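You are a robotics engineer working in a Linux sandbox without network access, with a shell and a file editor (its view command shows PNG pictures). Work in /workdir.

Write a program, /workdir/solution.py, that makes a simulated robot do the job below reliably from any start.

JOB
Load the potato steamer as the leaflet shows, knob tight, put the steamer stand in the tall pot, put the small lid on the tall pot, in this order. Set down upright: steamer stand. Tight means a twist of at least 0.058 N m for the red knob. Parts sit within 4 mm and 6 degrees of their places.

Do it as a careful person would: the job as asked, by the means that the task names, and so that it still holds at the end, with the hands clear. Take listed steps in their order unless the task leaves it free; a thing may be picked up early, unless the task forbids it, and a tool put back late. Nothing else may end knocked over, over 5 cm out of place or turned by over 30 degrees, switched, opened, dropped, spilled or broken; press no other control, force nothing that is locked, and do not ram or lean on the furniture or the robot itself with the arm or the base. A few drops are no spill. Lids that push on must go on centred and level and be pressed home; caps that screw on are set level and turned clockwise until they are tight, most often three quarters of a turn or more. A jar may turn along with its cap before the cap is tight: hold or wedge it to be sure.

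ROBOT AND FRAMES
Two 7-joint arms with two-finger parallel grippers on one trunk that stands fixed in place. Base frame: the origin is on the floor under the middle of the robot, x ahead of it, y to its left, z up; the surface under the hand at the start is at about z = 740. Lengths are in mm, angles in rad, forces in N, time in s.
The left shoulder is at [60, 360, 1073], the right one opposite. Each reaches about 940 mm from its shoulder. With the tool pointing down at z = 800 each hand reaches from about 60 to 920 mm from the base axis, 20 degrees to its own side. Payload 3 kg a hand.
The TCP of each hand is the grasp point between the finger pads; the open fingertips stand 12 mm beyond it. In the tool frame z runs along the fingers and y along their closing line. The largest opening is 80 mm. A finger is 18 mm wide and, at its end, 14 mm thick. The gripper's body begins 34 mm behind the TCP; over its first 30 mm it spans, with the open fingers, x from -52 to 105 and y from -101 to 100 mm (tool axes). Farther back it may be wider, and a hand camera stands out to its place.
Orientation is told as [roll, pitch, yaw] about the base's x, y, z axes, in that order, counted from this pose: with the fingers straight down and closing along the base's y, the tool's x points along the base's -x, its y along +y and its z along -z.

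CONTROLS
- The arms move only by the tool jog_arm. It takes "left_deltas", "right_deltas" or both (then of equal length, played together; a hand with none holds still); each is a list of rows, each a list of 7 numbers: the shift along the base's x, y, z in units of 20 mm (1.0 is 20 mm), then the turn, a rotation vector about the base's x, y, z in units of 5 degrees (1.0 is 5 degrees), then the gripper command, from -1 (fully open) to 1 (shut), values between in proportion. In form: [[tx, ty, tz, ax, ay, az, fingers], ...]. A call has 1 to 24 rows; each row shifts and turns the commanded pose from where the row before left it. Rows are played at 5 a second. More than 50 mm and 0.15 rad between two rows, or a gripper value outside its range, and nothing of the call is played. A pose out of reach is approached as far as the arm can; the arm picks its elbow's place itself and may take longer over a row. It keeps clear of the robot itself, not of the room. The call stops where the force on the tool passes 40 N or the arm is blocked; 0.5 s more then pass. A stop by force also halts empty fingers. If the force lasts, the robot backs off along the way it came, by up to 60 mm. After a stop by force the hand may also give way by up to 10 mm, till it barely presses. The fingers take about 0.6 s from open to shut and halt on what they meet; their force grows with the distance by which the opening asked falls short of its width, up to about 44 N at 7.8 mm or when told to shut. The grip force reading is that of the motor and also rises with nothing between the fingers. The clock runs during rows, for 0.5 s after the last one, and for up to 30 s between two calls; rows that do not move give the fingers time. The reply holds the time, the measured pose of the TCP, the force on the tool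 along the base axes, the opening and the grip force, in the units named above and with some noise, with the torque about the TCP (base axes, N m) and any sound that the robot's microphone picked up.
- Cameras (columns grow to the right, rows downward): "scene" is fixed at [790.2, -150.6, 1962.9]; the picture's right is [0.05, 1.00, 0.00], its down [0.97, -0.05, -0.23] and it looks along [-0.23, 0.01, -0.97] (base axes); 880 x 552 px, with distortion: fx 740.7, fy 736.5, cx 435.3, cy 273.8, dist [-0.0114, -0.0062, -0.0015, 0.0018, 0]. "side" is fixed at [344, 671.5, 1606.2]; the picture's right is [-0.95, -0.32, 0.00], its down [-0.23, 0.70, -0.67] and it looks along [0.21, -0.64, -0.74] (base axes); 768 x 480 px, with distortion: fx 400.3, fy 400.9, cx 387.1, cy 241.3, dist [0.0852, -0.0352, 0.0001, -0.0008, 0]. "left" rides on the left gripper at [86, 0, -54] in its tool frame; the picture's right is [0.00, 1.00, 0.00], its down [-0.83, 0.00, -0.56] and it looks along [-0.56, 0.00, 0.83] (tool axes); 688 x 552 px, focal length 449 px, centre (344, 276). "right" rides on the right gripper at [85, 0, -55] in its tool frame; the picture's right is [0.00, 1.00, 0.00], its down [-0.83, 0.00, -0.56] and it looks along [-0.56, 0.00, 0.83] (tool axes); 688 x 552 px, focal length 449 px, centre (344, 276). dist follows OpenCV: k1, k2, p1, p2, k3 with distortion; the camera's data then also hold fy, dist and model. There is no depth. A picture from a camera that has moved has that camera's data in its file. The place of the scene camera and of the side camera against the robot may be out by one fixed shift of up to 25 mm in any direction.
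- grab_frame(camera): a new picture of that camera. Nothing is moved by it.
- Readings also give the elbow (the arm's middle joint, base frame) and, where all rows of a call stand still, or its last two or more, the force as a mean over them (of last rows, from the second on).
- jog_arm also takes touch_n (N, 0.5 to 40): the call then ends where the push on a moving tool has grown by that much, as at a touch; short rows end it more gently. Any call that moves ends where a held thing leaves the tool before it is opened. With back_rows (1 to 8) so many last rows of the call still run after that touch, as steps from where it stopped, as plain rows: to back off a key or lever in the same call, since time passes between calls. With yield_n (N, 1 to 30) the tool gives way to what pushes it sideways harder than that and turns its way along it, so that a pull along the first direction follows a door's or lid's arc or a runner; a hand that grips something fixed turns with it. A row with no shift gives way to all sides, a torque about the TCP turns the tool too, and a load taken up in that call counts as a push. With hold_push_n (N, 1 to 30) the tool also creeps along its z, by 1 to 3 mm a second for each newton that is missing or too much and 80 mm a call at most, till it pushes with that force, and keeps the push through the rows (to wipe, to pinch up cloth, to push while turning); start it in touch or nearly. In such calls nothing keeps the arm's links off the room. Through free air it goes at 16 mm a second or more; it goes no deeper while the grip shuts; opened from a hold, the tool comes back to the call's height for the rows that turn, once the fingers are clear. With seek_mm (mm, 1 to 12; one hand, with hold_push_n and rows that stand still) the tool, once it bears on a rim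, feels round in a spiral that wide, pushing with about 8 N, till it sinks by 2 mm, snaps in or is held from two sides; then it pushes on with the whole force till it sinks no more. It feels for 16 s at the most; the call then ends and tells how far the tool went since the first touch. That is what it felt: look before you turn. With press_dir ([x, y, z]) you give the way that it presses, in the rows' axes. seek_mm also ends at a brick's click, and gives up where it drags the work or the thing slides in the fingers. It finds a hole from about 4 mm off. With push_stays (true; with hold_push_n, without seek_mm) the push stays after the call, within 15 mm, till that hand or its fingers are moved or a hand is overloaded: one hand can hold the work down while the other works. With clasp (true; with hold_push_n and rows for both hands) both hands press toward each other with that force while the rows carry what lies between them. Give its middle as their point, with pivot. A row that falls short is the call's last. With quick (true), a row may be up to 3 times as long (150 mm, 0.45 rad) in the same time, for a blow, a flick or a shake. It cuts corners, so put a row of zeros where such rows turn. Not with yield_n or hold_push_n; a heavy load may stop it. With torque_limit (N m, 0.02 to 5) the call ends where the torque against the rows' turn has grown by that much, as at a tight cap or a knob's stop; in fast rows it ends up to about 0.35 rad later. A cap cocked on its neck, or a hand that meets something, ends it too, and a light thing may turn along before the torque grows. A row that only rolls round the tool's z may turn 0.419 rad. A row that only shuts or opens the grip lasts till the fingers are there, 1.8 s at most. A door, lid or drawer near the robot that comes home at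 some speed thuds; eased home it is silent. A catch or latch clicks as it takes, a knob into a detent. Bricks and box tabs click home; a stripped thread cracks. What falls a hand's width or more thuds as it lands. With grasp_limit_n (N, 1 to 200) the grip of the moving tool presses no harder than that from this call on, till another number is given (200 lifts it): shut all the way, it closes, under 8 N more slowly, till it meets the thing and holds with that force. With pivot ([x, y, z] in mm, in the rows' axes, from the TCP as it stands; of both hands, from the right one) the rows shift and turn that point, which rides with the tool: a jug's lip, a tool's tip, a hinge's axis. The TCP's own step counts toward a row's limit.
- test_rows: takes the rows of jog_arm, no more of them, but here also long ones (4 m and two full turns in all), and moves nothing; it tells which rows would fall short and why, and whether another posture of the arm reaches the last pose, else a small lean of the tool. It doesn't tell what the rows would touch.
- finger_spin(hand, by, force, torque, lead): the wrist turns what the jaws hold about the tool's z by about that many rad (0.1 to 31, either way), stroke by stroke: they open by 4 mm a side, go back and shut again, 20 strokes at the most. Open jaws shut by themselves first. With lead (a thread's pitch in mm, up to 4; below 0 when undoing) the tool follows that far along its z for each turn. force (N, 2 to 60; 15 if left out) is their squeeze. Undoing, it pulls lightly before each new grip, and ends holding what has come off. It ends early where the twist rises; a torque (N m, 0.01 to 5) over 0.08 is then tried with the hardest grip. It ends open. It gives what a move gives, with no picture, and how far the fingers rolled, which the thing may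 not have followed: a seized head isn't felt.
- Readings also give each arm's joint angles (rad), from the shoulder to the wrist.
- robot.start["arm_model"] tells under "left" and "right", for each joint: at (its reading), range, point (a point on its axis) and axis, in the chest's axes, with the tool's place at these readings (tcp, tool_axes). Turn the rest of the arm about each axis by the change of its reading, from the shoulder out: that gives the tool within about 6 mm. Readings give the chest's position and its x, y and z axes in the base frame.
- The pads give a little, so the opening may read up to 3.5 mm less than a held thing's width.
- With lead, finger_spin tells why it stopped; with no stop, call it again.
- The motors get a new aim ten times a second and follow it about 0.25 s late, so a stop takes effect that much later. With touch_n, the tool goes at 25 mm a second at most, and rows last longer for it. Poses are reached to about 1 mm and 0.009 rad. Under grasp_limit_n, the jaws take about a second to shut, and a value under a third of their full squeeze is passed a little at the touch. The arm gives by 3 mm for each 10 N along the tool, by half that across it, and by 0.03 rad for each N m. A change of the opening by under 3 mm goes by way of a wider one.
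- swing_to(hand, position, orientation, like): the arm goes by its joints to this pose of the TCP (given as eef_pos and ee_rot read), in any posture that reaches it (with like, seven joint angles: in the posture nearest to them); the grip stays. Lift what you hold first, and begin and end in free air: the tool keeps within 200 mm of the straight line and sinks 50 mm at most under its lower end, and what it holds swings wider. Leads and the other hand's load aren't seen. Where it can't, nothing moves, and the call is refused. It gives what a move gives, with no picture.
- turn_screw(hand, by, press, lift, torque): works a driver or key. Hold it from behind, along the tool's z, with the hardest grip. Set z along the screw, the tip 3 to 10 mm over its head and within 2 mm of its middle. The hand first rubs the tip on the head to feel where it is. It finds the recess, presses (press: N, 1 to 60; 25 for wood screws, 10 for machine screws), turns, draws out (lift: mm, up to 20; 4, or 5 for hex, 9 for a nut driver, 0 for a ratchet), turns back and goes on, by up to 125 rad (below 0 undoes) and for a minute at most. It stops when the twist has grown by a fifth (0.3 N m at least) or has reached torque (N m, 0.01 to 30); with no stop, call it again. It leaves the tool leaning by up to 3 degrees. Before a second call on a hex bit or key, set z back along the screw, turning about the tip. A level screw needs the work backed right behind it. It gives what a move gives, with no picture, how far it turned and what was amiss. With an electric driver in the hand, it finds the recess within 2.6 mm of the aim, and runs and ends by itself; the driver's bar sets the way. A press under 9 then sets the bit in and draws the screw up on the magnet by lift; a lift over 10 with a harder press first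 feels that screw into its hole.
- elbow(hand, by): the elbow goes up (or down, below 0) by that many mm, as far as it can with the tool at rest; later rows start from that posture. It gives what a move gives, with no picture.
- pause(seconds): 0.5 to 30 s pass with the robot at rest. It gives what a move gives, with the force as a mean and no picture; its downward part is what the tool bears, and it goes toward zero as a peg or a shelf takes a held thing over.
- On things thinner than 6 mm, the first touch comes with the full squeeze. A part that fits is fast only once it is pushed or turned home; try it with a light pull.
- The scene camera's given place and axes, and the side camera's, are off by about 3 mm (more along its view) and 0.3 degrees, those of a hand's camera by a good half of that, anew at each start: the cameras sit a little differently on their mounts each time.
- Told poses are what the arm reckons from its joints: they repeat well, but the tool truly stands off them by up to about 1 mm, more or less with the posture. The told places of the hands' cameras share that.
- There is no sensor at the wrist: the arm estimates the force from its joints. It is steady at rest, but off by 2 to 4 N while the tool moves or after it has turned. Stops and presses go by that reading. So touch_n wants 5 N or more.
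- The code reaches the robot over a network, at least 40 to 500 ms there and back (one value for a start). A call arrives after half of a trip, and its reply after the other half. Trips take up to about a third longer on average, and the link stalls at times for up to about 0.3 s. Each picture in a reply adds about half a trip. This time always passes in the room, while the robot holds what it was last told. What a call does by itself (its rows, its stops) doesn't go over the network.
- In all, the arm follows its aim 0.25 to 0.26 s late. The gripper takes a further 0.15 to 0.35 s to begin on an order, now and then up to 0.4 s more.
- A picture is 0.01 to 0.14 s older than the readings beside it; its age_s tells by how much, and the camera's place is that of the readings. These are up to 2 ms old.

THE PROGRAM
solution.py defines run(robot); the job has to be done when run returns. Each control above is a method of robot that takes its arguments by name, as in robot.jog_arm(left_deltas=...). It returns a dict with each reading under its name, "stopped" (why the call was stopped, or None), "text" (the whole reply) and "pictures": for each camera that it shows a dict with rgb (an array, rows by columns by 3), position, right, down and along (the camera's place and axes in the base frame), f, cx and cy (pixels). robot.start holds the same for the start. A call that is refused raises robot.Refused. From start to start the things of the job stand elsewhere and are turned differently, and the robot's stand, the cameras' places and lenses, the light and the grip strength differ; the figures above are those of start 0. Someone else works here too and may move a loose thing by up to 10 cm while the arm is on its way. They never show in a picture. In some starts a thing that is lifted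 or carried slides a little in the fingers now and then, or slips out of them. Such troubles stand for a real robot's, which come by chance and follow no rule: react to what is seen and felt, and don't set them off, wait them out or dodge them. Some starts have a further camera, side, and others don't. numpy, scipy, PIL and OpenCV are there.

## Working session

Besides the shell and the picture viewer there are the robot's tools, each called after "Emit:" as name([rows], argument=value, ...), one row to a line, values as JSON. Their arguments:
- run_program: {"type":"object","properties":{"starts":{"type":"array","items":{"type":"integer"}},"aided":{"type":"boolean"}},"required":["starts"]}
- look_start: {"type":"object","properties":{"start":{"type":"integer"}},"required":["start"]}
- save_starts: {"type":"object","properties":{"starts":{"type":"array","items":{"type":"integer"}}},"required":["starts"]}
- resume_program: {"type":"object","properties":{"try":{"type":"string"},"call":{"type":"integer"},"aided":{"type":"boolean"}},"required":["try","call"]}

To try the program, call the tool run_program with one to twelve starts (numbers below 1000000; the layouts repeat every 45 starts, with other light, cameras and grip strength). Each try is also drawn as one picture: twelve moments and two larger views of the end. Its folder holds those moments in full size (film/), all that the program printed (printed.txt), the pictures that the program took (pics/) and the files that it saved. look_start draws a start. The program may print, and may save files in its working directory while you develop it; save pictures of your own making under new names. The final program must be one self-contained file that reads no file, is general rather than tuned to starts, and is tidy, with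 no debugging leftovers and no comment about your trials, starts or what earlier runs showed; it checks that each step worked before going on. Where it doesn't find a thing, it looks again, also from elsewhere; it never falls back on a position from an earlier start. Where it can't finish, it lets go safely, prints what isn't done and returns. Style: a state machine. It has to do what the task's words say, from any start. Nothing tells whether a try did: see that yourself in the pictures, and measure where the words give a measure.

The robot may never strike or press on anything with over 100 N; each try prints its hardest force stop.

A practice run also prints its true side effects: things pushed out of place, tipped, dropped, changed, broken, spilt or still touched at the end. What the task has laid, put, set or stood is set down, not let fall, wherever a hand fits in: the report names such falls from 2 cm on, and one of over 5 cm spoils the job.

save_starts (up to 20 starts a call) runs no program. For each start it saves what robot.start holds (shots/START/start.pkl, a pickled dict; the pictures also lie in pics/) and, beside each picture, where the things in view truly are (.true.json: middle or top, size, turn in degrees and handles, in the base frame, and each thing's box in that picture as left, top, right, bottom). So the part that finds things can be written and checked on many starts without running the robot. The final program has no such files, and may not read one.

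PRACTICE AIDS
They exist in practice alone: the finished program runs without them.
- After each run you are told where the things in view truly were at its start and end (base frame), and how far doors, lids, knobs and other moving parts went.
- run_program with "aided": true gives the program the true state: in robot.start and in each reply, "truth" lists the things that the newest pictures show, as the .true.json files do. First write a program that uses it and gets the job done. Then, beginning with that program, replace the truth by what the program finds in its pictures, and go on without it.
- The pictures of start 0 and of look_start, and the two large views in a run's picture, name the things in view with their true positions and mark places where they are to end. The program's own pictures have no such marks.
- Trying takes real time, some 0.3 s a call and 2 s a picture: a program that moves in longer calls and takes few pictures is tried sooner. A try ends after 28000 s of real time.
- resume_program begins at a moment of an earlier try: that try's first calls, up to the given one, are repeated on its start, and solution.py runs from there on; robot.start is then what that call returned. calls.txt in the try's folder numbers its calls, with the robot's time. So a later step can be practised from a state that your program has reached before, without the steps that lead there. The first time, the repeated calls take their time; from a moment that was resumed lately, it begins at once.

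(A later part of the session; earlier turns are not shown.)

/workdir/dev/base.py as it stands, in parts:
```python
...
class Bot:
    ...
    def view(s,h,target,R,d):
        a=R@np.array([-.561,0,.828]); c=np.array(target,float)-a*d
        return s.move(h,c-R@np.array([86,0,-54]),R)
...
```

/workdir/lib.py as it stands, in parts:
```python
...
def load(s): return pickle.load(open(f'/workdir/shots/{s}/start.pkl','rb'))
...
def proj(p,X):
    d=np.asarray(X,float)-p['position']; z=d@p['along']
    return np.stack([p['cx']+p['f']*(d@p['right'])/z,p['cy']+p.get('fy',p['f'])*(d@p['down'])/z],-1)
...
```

```bash
cd /workdir; cat > dev/p1_head.py <<'E'
"""Load the potato steamer, put it in the tall pot and put the lid on.

A state machine (class Job) runs the steps. Everything is found with the two hand
cameras (View and the find_* functions), and each grasp is chosen from many hand
attitudes by reach and by clearance (Planner).
Lengths are in mm and angles in degrees, in the robot's base frame.
"""
from dataclasses import dataclass, field, replace

import cv2
import numpy as np
from scipy import ndimage
from scipy.optimize import least_squares
from scipy.spatial import ConvexHull
from scipy.spatial.transform import Rotation

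HANDS = ("left", "right")
UP = np.array([0.0, 0.0, 1.0])

# Sizes of the things; heights count from a thing's foot.
TABLE_Z = 740.0
TRAY_FLOOR, TRAY_RIM = 4.0, 12.0
BOSS_TOP, ROD_TOP = 20.0, 159.0
PLATE_RADIUS, PLATE_DISC, HUB_TOP, HUB_WIDTH = 72.5, 13.5, 42.0, 18.0
CUP_CIRCLE, CUP_RADIUS, CUP_SEAT = 43.0, 24.0, 16.5
POTATO_RADIUS, POTATO_MIDDLE = 15.5, 14.0
KNOB_WIDTH, KNOB_MIDDLE, KNOB_TOP = 29.0, 16.0, 27.0
KNOB_TRAVEL, THREAD_PITCH, TIGHT_TORQUE = 6.0, 1.0, 0.058
POT_RADIUS, POT_FLOOR, POT_TOP = 94.0, 7.0, 168.0
LID_RADIUS, LID_TOP, LID_KNOB_WIDTH = 94.5, 63.0, 40.0

# Level circles that show as edges: x, y, height, radius.
CUP_ANGLES = np.array([0.0, 120.0, 240.0])
CUP_RINGS = [(CUP_CIRCLE * np.cos(a), CUP_CIRCLE * np.sin(a), PLATE_DISC, CUP_RADIUS)
             for a in np.radians(CUP_ANGLES)]
HUB_RINGS = [(0, 0, HUB_TOP, HUB_WIDTH / 2), (0, 0, HUB_TOP, 3.6)]
PLATE_RINGS = [(0, 0, PLATE_DISC, PLATE_RADIUS)] + CUP_RINGS
STAND_RINGS = [(0, 0, 2.5, 60.0)]
POT_RINGS = [(0, 0, POT_TOP - 1, POT_RADIUS), (0, 0, POT_TOP - 1, 90.0)]
LID_RINGS = [(0, 0, 9.0, LID_RADIUS), (0, 0, 14.0, 84.0)]

# The hand, in tool axes. Pad edges run clockwise round the dark pad as the camera
# sees it, with y counted from the pad's face.
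CAMERA_PLACE = np.array([85.0, 0.0, -54.1])
CAMERA_AXES = np.array([[0, 1, 0], [-0.8272, 0, -0.5619], [-0.5619, 0, 0.8272]])
CAMERA_LEAN = 34.2
PAD_EDGES = np.array([
    [[8.7, -8.0, 11.0], [8.7, -0.5, 11.0]],
    [[-8.7, 0.1, 2.0], [-8.7, 0.1, -3.5]],
    [[-8.7, -0.5, -4.2], [-8.7, -7.7, -4.2]],
    [[-7.0, -8.25, -4.2], [7.0, -7.85, -4.6]],
    [[8.7, -9.25, -3.5], [8.7, -9.25, 9.5]],
])


def turn(axis, degrees):
    return Rotation.from_euler(axis, degrees, degrees=True).as_matrix()


def heading(degrees):
    """Level unit vector(s) in the given direction."""
    a = np.radians(degrees)
    return np.stack([np.cos(a), np.sin(a), np.zeros_like(a)], axis=-1)


def unit(vector):
    return vector / np.linalg.norm(vector, axis=-1, keepdims=True)


def wrap(angle, period=360.0):
    return (angle + period / 2) % period - period / 2


def apart(a, b):
    """Level distance between points."""
    return np.linalg.norm(np.asarray(a)[..., :2] - np.asarray(b)[..., :2], axis=-1)


def at_height(point, z):
    return np.array([point[0], point[1], z], float)


E
cat > dev/p2_vision.py <<'E'
# ---------------------------------------------------------------------- seeing


def sample(image, pixels):
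    """Bilinear values of an image at an array of (column, row)."""
    grid = np.asarray(pixels, np.float32)
    flat = grid.reshape(-1, grid.shape[-2] if grid.ndim > 1 else 1, 2)
    values = cv2.remap(image, flat, None, cv2.INTER_LINEAR, borderMode=cv2.BORDER_REPLICATE)
    return values.reshape(grid.shape[:-1] + image.shape[2:])


@dataclass
class Thing:
    """A sighting: the middle of a thing's foot (of a potato or knob: its middle)."""
    place: np.ndarray
    score: float = 0.0
    axes: np.ndarray = field(default_factory=lambda: np.eye(3))
    eye: np.ndarray = None

    @property
    def yaw(self):
        return np.degrees(np.arctan2(self.axes[1, 0], self.axes[0, 0]))

    @property
    def slant(self):
        return np.degrees(np.arccos(np.clip(self.axes[2, 2], -1, 1)))


class View:
    """A picture of a hand camera, with the camera's mounting error taken out."""

    def __init__(self, picture, gap, error):
        self.rgb = np.asarray(picture["rgb"], np.float32)
        self.log = np.log(cv2.GaussianBlur(self.rgb, (0, 0), 0.7) + 10)
        self.focal = picture["f"]
        self.centre = np.array([picture["cx"], picture["cy"]]) - 0.5
        self.told_axes = np.array([picture[k] for k in ("right", "down", "along")], float)
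        self.tool = self.told_axes.T @ CAMERA_AXES
        self.told_eye = np.array(picture["position"], float)
        self.tcp = self.told_eye - self.tool @ CAMERA_PLACE
        self.gap = gap
        self.correct(error)
        self.free = np.zeros(self.rgb.shape[:2], np.float32)
        self.free[2:-2, 2:-2] = 1
        for side in (-1, 1):
            self.hide([self.tcp + self.tool @ (x, side * (gap / 2 + y), z)
                       for x in (-10, 10) for y, z in ((-1.5, 12.5), (16, 12.5), (-1.5, -6), (30, -30), (0, -30))])

    def correct(self, error):
        """error: a shift (mm) and a turn about the TCP (mrad), both in the camera's axes."""
        twist = Rotation.from_rotvec(error[3:] @ self.told_axes / 1000).as_matrix()
        self.axes = self.told_axes @ twist.T
        self.eye = self.tcp + twist @ (self.told_eye - self.tcp + error[:3] @ self.told_axes)

    def hide(self, points):
        """Leave out the part of the picture that these points span."""
        cv2.fillConvexPoly(self.free, cv2.convexHull(self.pixel(points).astype(np.int32)), 0)

    def pixel(self, points):
        local = (np.asarray(points, float) - self.eye) @ self.axes.T
        return self.centre + self.focal * local[..., :2] / np.maximum(local[..., 2:], 10)

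    def ray(self, pixels):
        flat = (np.asarray(pixels, float) - self.centre) / self.focal
        return unit(flat @ self.axes[:2] + self.axes[2])

    def on_level(self, pixels, z):
        ray = self.ray(pixels)
        return self.eye + ray * (z - self.eye[2]) / np.minimum(ray[..., 2:], -0.01)

    def sees(self, points):
        return sample(self.free, self.pixel(points)) > 0.99

    def plan(self, centre, reach, step):
        """The picture laid on the level plane through centre: points, colours, validity."""
        offsets = np.arange(-reach, reach + step / 2, step)
        grid = np.stack(np.meshgrid(offsets, offsets, [0.0], indexing="ij"), -1)[:, :, 0] + centre
        pixels = self.pixel(grid)
        blur = 0.4 * step * self.focal / np.linalg.norm(centre - self.eye)
        return grid, sample(cv2.GaussianBlur(self.log, (0, 0), blur), pixels), sample(self.free, pixels) > 0.99

    def nearest_edges(self, image, pixels, normals, reach, rising=False):
        """Offset along each normal to the strongest edge within reach, and its strength."""
        steps = np.arange(-reach - 1, reach + 1.01, 0.25)
        profile = sample(image, pixels[:, None] + steps[:, None] * normals[:, None])
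        change = profile[:, 8:] - profile[:, :-8]
        strength = np.maximum(change, 0) if rising else np.linalg.norm(change, axis=-1)
        steps = steps[4:-4]
        best = np.argmax(strength * np.exp(-0.3 * (steps / reach) ** 2), axis=1)
        return steps[best], strength[np.arange(len(best)), best]


def calibrate_on_pads(views):
    """The camera's shift and roll on its mount, from where the finger pads show."""
    along = np.linspace(0, 1, 12)[:, None, None]
    points = (PAD_EDGES[:, 0] * (1 - along) + PAD_EDGES[:, 1] * along).reshape(-1, 3)
    ahead = np.tile(unit(PAD_EDGES[:, 1] - PAD_EDGES[:, 0]), (len(along), 1))

    def outline(view, x):
        view.correct(np.array([*x[:3], 0, 0, x[3]]))
        pixels, normals = [], []
        for side in (1, -1):
            a, b = (view.pixel(view.tcp + (p - (0, view.gap / 2, 0)) * (1, side, 1) @ view.tool.T)
                    for p in (points, points + ahead))
            pixels.append(a)
            normals.append(side * unit(b - a)[:, ::-1] * (1, -1))
        return np.vstack(pixels), np.vstack(normals)

    def contrast(x):
        pixels, normals = outline(views[0], x)
        return np.tanh(2 * (sample(grey, pixels + 3 * normals) - sample(grey, pixels - 3 * normals))).mean()

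    grey = np.mean([view.log.mean(axis=2) for view in views], axis=0)
    span = np.arange(-6, 6.1, 0.75)
    x = max((np.array([a, b, c, 0]) for a in span for b in span for c in (-6, -4, -2, 0, 2, 4, 6)), key=contrast)
    for reach in (5, 3, 2):
        pixels, normals = outline(views[0], x)
        offset, strength = views[0].nearest_edges(grey, pixels, normals, reach, rising=True)
        weight = strength / (strength + 0.15)

        def misfit(x):
            moved = ((outline(views[0], x)[0] - pixels) * normals).sum(axis=1)
            return np.r_[(moved - offset) * weight, x / 3]

        x = least_squares(misfit, x, loss="cauchy", f_scale=0.7).x
    return np.array([*x[:3], 0, 0, x[3]])


class RingSearch:
    """How well circles on one level follow the edges of a picture, for each centre."""

    def __init__(self, view, centre, reach, step=1.5):
        self.step = step
        self.grid, self.colour, valid = view.plan(centre, reach + 100, step)
        self.valid = cv2.erode(valid.astype(np.float32), np.ones((3, 3), np.uint8))
        self.inside = (apart(self.grid, centre) <= reach) & (self.valid > 0)
        slope = (cv2.Sobel(self.colour, cv2.CV_32F, 0, 1) + 1j * cv2.Sobel(self.colour, cv2.CV_32F, 1, 0)) / 8
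        self.edges = self.valid * (slope ** 2).mean(axis=2) / ((abs(slope) ** 2).mean(axis=2) + 0.02 ** 2)

    def offsets(self, radius):
        count = int(radius / self.step) + 3
        span = np.arange(-count, count + 1) * self.step
        return span[:, None] + 1j * span[None, :]

    @staticmethod
    def sweep(image, kernel):
        return cv2.filter2D(image.astype(np.float32), -1, kernel.astype(np.float32), borderType=cv2.BORDER_CONSTANT)

    def ring(self, radius):
        offsets = self.offsets(radius)
        band = np.exp(-0.5 * ((abs(offsets) - radius) / (0.6 * self.step)) ** 2)
        band /= band.sum()
        phase = 2 * np.angle(offsets)
        match = self.sweep(self.edges.real, band * np.cos(phase)) + self.sweep(self.edges.imag, band * np.sin(phase))
        return match / np.maximum(self.sweep(self.valid, band), 0.65)

    def peaks(self, score, least, spacing):
        """Indices of the local maxima of a score, the best first."""
        score = np.where(self.inside, score, -1)
        top = (score == ndimage.maximum_filter(score, int(spacing / self.step))) & (score > least)
        return sorted(zip(*np.nonzero(top)), key=lambda index: -score[index])


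def fit_rings(view, rings, thing, height_play=2.0, slant_play=1.0, reaches=(4, 2.5, 1.5)):
    """Refine the pose of a thing so that its circles lie on the edges of the picture."""
    points, ahead = [], []
    for x, y, z, radius in rings:
        angles = np.linspace(0, 360, int(20 + 1.5 * radius), endpoint=False)
        points.append((x, y, z) + radius * heading(angles))
        ahead.append(points[-1] + 0.1 * heading(angles + 90))
    points, ahead = np.vstack(points), np.vstack(ahead)
    play = np.array([30, 30, height_play, slant_play, slant_play, 10])

    def pose(x):
        return thing.place + x[:3], Rotation.from_rotvec(x[3:], degrees=True).as_matrix() @ thing.axes

    def project(x, local):
        place, axes = pose(x)
        return view.pixel(place + local @ axes.T)

    x = np.zeros(6)
    for reach in reaches:
        pixels = project(x, points)
        normals = unit(project(x, ahead) - pixels)[:, ::-1] * (1, -1)
        offset, strength = view.nearest_edges(view.log, pixels, normals, reach)
        shown = sample(view.free, pixels) > 0.99
        weight = shown * strength / (strength + 0.1)

        def misfit(x):
            miss = ((project(x, points) - pixels) * normals).sum(axis=1) - offset
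            return np.r_[0.5 * weight * miss / (1 + (2 * miss / reach) ** 2) ** 0.4, x / play]

        x = least_squares(misfit, x).x
    miss = ((project(x, points) - pixels) * normals).sum(axis=1) - offset
    score = (weight * (abs(miss) < 1)).sum() / max(shown.sum(), len(points) / 2)
    place, axes = pose(x)
    return Thing(place, score, axes, view.eye)


def ring_colour(view, centre, radii):
    """Median log colour on level circles round a point."""
    points = centre + np.multiply.outer(radii, heading(np.arange(0, 360, 10))).reshape(-1, 3)
    shown = view.sees(points)
    return np.median(sample(view.log, view.pixel(points[shown] if shown.any() else points)), axis=0)


def warmth(log_colour):
    return log_colour[..., 0] - log_colour[..., 2]


def redness(log_colour):
    return log_colour[..., 0] - 1.4 * log_colour[..., 1] + 0.4 * log_colour[..., 2]


def find_plates(view, near, reach, height_play=3.0, slant_play=3.0):
    """Plates that stand, hub up, with their foot at about the height of near."""
    search = RingSearch(view, near + PLATE_DISC * UP, reach)
    cups = search.ring(CUP_RADIUS)
    best, best_yaw = np.full(cups.shape, -9.0, np.float32), np.zeros(cups.shape)
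    for yaw in np.arange(0, 120, 2.5):
        shifts = np.rint(CUP_CIRCLE * heading(yaw + CUP_ANGLES)[:, :2] / search.step).astype(int)
        total = sum(np.roll(cups, tuple(-shift), (0, 1)) for shift in shifts)
        best_yaw[total > best] = yaw
        best = np.maximum(best, total)
    score = 0.4 * search.ring(PLATE_RADIUS) + 0.2 * best
    plates = []
    for index in search.peaks(score, 0.36, 160):
        guess = Thing(search.grid[index] - PLATE_DISC * UP, axes=turn("z", best_yaw[index]))
        plate = fit_rings(view, PLATE_RINGS + HUB_RINGS, guess, height_play, slant_play)
        plates.append(replace(plate, score=score[index]))
    return plates


def find_bare_stand(view, near, reach):
    """The stand without plates: a plain metal disc on the wood."""
    _, _, height, radius = STAND_RINGS[0]
    search = RingSearch(view, at_height(near, TABLE_Z + height), reach)
    score = search.ring(radius)
    found = []
    for index in search.peaks(score, 0.55, 80):
        centre = search.grid[index]
        inside, outside = ring_colour(view, centre, [35, 50]), ring_colour(view, centre, [66, 72])
        if warmth(outside) - warmth(inside) > 0.2:
            stand = fit_rings(view, STAND_RINGS, Thing(centre - height * UP), 0.7, 0.1)
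            found.append(replace(stand, score=score[index]))
    return found


def find_pot(view, near, reach):
    """The open pot: a bright rim round a dark inside."""
    (_, _, height, outer), (_, _, _, inner) = POT_RINGS
    search = RingSearch(view, at_height(near, TABLE_Z + height), reach)
    score = (search.ring(outer) + search.ring(inner)) / 2
    found = []
    for index in search.peaks(score, 0.5, 120):
        centre = search.grid[index]
        rim, inside = ring_colour(view, centre, [(outer + inner) / 2]), ring_colour(view, centre, [78, 84])
        if rim.mean() - inside.mean() > 0.5:
            pot = fit_rings(view, POT_RINGS, Thing(centre - height * UP), 0.7, 0.1, (2.5, 2, 1.5))
            found.append(replace(pot, score=score[index]))
    return found


def find_lid(view, near, reach):
    """The lid, with its foot at about the height of near: a steel band round a red knob."""
    (_, _, height, outer), (_, _, inner_height, inner) = LID_RINGS
    search = RingSearch(view, near + height * UP, reach)
    score = (search.ring(outer) + RingSearch(view, near + inner_height * UP, reach).ring(inner)) / 2
    found = []
    for index in search.peaks(score, 0.35, 120):
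        foot = search.grid[index] - height * UP
        if redness(ring_colour(view, foot + (LID_TOP - 3) * UP, [5, 12])) > 0.35:
            lid = fit_rings(view, LID_RINGS, Thing(foot), 3.0, 2.0)
            found.append(replace(lid, score=score[index]))
    return found


def find_knobs(view, near, reach):
    """Round red patches of the knob's size, with their middle at the height of near."""
    red = cv2.morphologyEx((redness(view.log) > 0.35).astype(np.uint8), cv2.MORPH_CLOSE, np.ones((5, 5), np.uint8))
    found = []
    for contour in cv2.findContours(red, cv2.RETR_EXTERNAL, cv2.CHAIN_APPROX_NONE)[0]:
        hull = cv2.convexHull(contour)
        if cv2.contourArea(contour) < max(150, 0.8 * cv2.contourArea(hull)):
            continue
        rays = view.ray(hull[:, 0])
        sight = unit(rays.mean(axis=0))
        across = sight_axes(sight)
        flat = (rays / (rays @ sight)[:, None] @ across.T).astype(np.float32) * 1000
        moments = cv2.moments(flat)
        middle = sight + np.array([moments["m10"], moments["m01"]]) / moments["m00"] / 1000 @ across
        place = view.on_level(view.pixel(view.eye + 100 * middle), near[2])
        width = 2 * np.sqrt(moments["m00"] / np.pi) * np.linalg.norm(place - view.eye) / 1000
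        roundness = moments["m00"] / (np.pi * cv2.minEnclosingCircle(flat)[1] ** 2)
        if abs(width - KNOB_WIDTH - 1.5) < 4.5 and roundness > 0.7 and apart(place, near) <= reach:
            found.append(Thing(place, roundness, eye=view.eye))
    return sorted(found, key=lambda knob: -knob.score)


def sight_axes(sight):
    """Two unit vectors across a line of sight (or across each of many)."""
    first = unit(np.cross(sight, (0.6, 0.8, 0.0)))
    return np.stack([first, np.cross(sight, first)], axis=-2)


def yellowness(view):
    smooth = cv2.GaussianBlur(view.rgb, (0, 0), 1.0)
    return np.log(np.maximum(0.3 * smooth[..., 0] + 0.7 * smooth[..., 1] - smooth[..., 2], 0) + 15)


def fit_potato(view, guess, yellow):
    """Fit an ellipse to a potato's outline. Gives its middle, at the distance of the guess."""
    angles = np.radians(np.arange(0, 360, 7.5))
    shape = np.stack([np.cos(angles), np.sin(angles), np.ones_like(angles), np.cos(2 * angles), np.sin(2 * angles)], 1)
    spokes = shape[:, :2] @ sight_axes(unit(guess - view.eye))
    stiffness = np.diag([0.05, 0.05, 0.7, 0.7, 0.7])
    x = np.zeros(5)
    for reach in (3.5, 2.5, 1.5):
        middle = guess + x[:2] @ spokes[[0, len(angles) // 4]]
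        points = middle + (POTATO_RADIUS + shape[:, 2:] @ x[2:])[:, None] * spokes
        pixels = view.pixel(points)
        inward = view.pixel(points - spokes) - pixels
        scale = np.linalg.norm(inward, axis=1)
        offset, strength = view.nearest_edges(yellow, pixels, unit(inward), np.ceil(reach * scale.mean()), rising=True)
        shown = sample(view.free, pixels) > 0.99
        wanted = shape @ x - offset / scale
        for _ in range(4):
            weight = shown * strength / (strength + 0.08) / np.hypot(1, 2 * (wanted - shape @ x) / reach)
            x = np.linalg.lstsq(np.vstack([shape * weight[:, None], stiffness]),
                                np.r_[wanted * weight, np.zeros(5)], rcond=None)[0]
    agree = shown * strength / (strength + 0.04) * (abs(wanted - shape @ x) < 0.8)
    plausible = abs(x[2]) < 2.6 and np.hypot(x[3], x[4]) < 2.6
    score = plausible * agree.sum() / max(shown.sum(), len(angles) / 3)
    return Thing(guess + x[:2] @ spokes[[0, len(angles) // 4]], score, eye=view.eye)


def find_potatoes(view, near, reach):
    """Round patches, yellower than all round them, with their middle at the height of near."""
    yellow = yellowness(view)
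    grid, _, valid = view.plan(near, reach, 2.5)
    across = sight_axes(unit(grid - view.eye))
    pixels = view.pixel(grid)
    first, second = (view.pixel(grid + across[..., k, :]) - pixels for k in (0, 1))
    soft = cv2.GaussianBlur(yellow, (0, 0), view.focal / np.linalg.norm(near - view.eye))
    drops = []
    for angle in np.radians(np.arange(0, 360, 22.5)):
        spoke = np.cos(angle) * first + np.sin(angle) * second
        outside = np.minimum(sample(soft, pixels + 16 * spoke), sample(soft, pixels + 19 * spoke))
        drops.append(np.tanh(3 * (sample(soft, pixels + 11 * spoke) - outside)))
    score = np.where(valid & (apart(grid, near) <= reach), np.sort(drops, axis=0)[:12].mean(axis=0), -1)
    found = []
    for index in zip(*np.nonzero((score == ndimage.maximum_filter(score, 13)) & (score > 0.15))):
        potato = fit_potato(view, grid[index], yellow)
        potato.place = view.on_level(view.pixel(potato.place), near[2])
        colour = ring_colour(view, potato.place, [3, 6, 9])
        potato.info = (score[index], colour[1] - colour[2], redness(colour))
        if potato.score > 0.3 and colour[1] - colour[2] > 0.3 and redness(colour) < 0.25:
            found.append(potato)
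    return sorted(found, key=lambda potato: -potato.score)


E
cat > dev/tv.py <<'E'
import sys,time;sys.path.insert(0,'/workdir')
from lib import *
exec(open('/workdir/dev/p1_head.py').read()+open('/workdir/dev/p2_vision.py').read())
np.set_printoptions(precision=2,suppress=True,linewidth=170)
def views(run):
    P=[p for p in pics(run) if p['cam'] in HANDS]
    V=[View(p,p['read'][p['cam']+'_finger_gap'],np.zeros(6)) for p in P]
    for h in HANDS:
        W=[v for v,p in zip(V,P) if p['cam']==h and v.gap>79][:3]
        if not W: continue
        e=calibrate_on_pads(W)
        for k,p in enumerate(P):
            if p['cam']==h: V[k]=View(p,V[k].gap,e);V[k].p=p;V[k].e=e
    return V
def cmp(v,name,found,dz):
    T=[t for t in v.p['truth'] if name in t['name']]
    out=[]
    for f in found:
        t=min(T,key=lambda t:apart(t['centre'],f.place)) if T else None
        if t and apart(t['centre'],f.place)<12: out.append((f,t,f.place-np.array(t['centre'])+[0,0,dz]))
        else: out.append((f,None,f.place))
    return out
E
cat > dev/t1.py <<'E'
exec(open('/workdir/dev/tv.py').read())
t=time.time();V=views('004');print(V[0].e,time.time()-t)
for run in ['011_start%d/'%k for k in (2,3,7,9,20,22)]:
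    V=views(run[:-1]+'/../'+run[:-1]) if 0 else [v for v in views(run[:-1]) ]
    break
import lib
def pics(run): return [dict(pickle.load(open(f,'rb')),file=f) for f in sorted(glob.glob(f'/workdir/runs/{run}/p[0-9]*.pkl'))]
pos=[];neg=[]
for k in (2,3,7,9,20,22):
    V=views(f'011_start{k}');print(k,V[0].e,V[1].e)
    for v in V:
        c=v.on_level(v.centre,742); t=time.time(); s=''
        for name,fn,z,dz in [('plate',find_plates,744,21),('stand',find_bare_stand,740,79.5),('tall pot',find_pot,740,84),('lid',find_lid,740,31.5),('knob',find_knobs,758,0)]:
            for f,tt,d in cmp(v,name,fn(v,at_height(c,z),420),dz): s+=f" {name[-5:]}{'' if tt else '?????'} {f.score:.2f} {d.round(1)}"+(f" y{wrap(f.yaw-tt['yaw']-90,120):.0f} s{f.slant:.0f}" if tt and name=='plate' else '')
        R=cmp(v,'scrubbed',find_potatoes(v,at_height(c,756),420),0)
        for f,tt,d in R: (pos if tt else neg).append([f.score,*f.info,*d[:2]])
        miss=[t['centre'] for t in v.p['truth'] if 'scrub' in t['name'] and v.sees(t['centre']) and not any(t is r[1] for r in R)]
        print(f'  {time.time()-t:.1f}s',s,'MISS' if miss else '',miss)
print(np.percentile(pos,[0,5,50,95,100],axis=0));print(np.array(sorted(neg))[-12:])
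E
python3 dev/t1.py
```

```text
[-0.33  0.64  3.33  0.    0.   -1.99] 1.1216039657592773
2 [ 0.88  0.04  0.33  0.    0.   -3.12] [-0.85 -1.94 -1.26  0.    0.    0.77]
  2.1s  plate 0.85 [0.2 0.6 0.4] y1 s0 plate 0.71 [-0.1  0.4  0.7] y-1 s1 plate 0.63 [ 0.6  0.8 -0.7] y0 s0 stand 0.83 [ 0.8 -0.8  0.6] knob 0.93 [ 1.2 -0.6  5. ]  []
  1.6s  l pot 0.93 [0.  0.3 1.5] lid 0.42 [-0.5 -2.6  1.1]  []
  1.7s  plate 0.70 [0.6 0.3 0.2] y-2 s0 plate????? 0.37 [447.4  86.  744.4] stand 0.92 [ 0.2 -0.9  0.6]  []
  1.7s  plate????? 0.46 [ 632.9 -166.5  744.3] lid 0.85 [-0.  -2.2  6.2]  []
3 [ 1.2   1.13 -2.18  0.    0.   -6.46] [ 1.44 -1.49 -6.56  0.    0.   -2.34]
  2.0s  plate 0.69 [0.4 2.2 0. ] y1 s0 plate 0.65 [-0.2  2.9  0.3] y1 s0  []
  2.0s   []
  2.2s  plate 0.70 [-0.1  1.3 -0.7] y0 s1 plate 0.69 [ 0.4  2.6 -0.2] y2 s0 plate 0.64 [ 0.5  2.6 -0.3] y0 s0 stand 0.81 [1.8 1.1 0.6] knob 0.92 [0.8 1.8 1. ]  []
  2.0s  plate????? 0.39 [ 804.1 -246.2  743.5] stand 0.83 [0.1 2.3 0.6] lid 0.80 [-3.3 -0.4  6.1]  []
7 [ 2.55 -1.71 -0.52  0.    0.   -0.8 ] [ 0.16 -1.34 -1.72  0.    0.    3.07]
  1.9s  plate 0.70 [-1.2  0.6  0.3] y0 s0 plate 0.70 [-1.4 -0.1 -0.3] y-0 s0  []
  1.7s   []
  1.9s  plate 0.72 [-0.2  0.2  1.2] y-1 s1 plate 0.70 [-0.7  0.2  1. ] y-1 s1 plate 0.69 [-0.2  0.2 -0.4] y0 s0 stand 0.82 [ 0.7 -0.7  0.6] knob 0.93 [0.4 0.3 1. ]  []
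  1.6s  plate????? 0.48 [ 807.4 -197.   743.7] stand 0.83 [1.7 2.1 0.5] l pot 0.94 [0.7 0.2 1.5] lid 0.80 [-1.1 -1.6  5.6]  []
9 [-1.78 -0.04  1.    0.    0.    0.15] [ 1.51  1.66  1.35  0.    0.   -2.59]
  1.4s  plate 0.78 [ 0.6 -0.2 -0.2] y-1 s0 plate 0.67 [ 1.7 -1.5 -0.1] y0 s1 plate 0.63 [ 1.4 -3.8  1.2] y-1 s3 stand 0.82 [ 1.3 -2.4  0.6]  []
  1.5s  plate????? 0.36 [ 554.4 -165.5  743.7] l pot 0.94 [0.1 0.3 1.6]  []
  1.5s  plate 0.71 [ 0.9 -1.7  0.4] y-1 s0 plate 0.55 [ 2.4 -4.3  2. ] y-0 s3 plate????? 0.36 [441.6  35.8 743.9] stand 0.88 [ 0.5 -2.1  0.6] knob 0.91 [0.9 0.2 5. ]  []
  1.8s  plate????? 0.43 [ 546.7 -157.3  743.2] lid 0.80 [ 0.4 -1.6  5.8]  []
20 [-1.51  0.31  3.69  0.    0.   -3.38] [ 0.06 -0.47  1.11  0.    0.    0.69]
  1.9s  plate 0.65 [-0.   0.9  0.3] y0 s0 plate 0.59 [-0.6  0.9 -0.2] y0 s1  []
  1.8s   []
  2.0s  plate 0.75 [0.2 0.5 0. ] y-1 s1 plate 0.74 [ 0.5  0.9 -0.7] y0 s0 plate 0.68 [ 0.3  1.2 -1.3] y0 s1 stand 0.83 [0.9 0.9 0.6] knob 0.91 [-1.3  4.6  5. ]  []
  2.0s  plate????? 0.44 [ 755.7 -143.7  744. ] l pot 0.94 [-0.9 -0.   1.7] lid 0.83 [-1.4 -2.4  5.5] knob 0.91 [-1. -2.  5.]  []
22 [-0.72  0.15  0.28  0.    0.   -0.7 ] [0.74 1.   2.27 0.   0.   2.95]
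  1.9s  plate 0.71 [-1.2 -0.7  0.2] y1 s1 plate 0.61 [-1.3 -0.7  0.4] y-0 s1  []
  1.5s   []
  1.7s  plate 0.77 [-0.8  0.   0.2] y-0 s0 plate 0.74 [-0.6 -0.3  1.1] y-1 s1 plate 0.70 [ 0.  -1.   0.2] y-0 s0 stand 0.82 [-0.3 -1.3  0.6] knob 0.92 [ 0.1 -0.4  1. ]  []
  1.6s  plate????? 0.42 [ 756.6 -199.7  742.4] stand 0.76 [ 5.1 -3.9  0.5] l pot 0.94 [ 0.2 -1.3  1. ] lid 0.81 [ 0.5 -3.2  4.8]  []
[[ 0.51  0.21  0.4  -0.09 -2.87 -3.77]
 [ 0.78  0.63  0.46 -0.08 -1.88 -2.76]
 [ 0.85  0.88  0.56 -0.02  0.01  0.33]
 [ 0.93  1.    0.65  0.04  1.8   3.28]
 [ 0.95  1.    0.81  0.08  2.65  5.11]]
[[   0.43    0.4     0.31    0.08  427.62   -6.14]
 [   0.45    0.52    0.35    0.12  501.47  260.06]
 [   0.45    0.5     0.41    0.07  711.53 -555.85]
 [   0.47    0.37    0.33    0.05  786.6   -19.32]
 [   0.47    0.51    0.39    0.07  791.42  -16.35]
 [   0.47    0.57    0.35    0.09  625.93 -272.77]
 [   0.49    0.51    0.31    0.16  355.2  -354.05]
 [   0.5     0.32    0.56    0.03  870.93   66.29]
 [   0.54    0.55    0.34    0.09  655.09 -275.24]
 [   0.56    0.57    0.32    0.08  656.58 -147.51]
 [   0.58    0.53    0.39    0.08  684.31 -274.69]
 [   0.62    0.28    0.36    0.06  825.48  -62.75]]
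```

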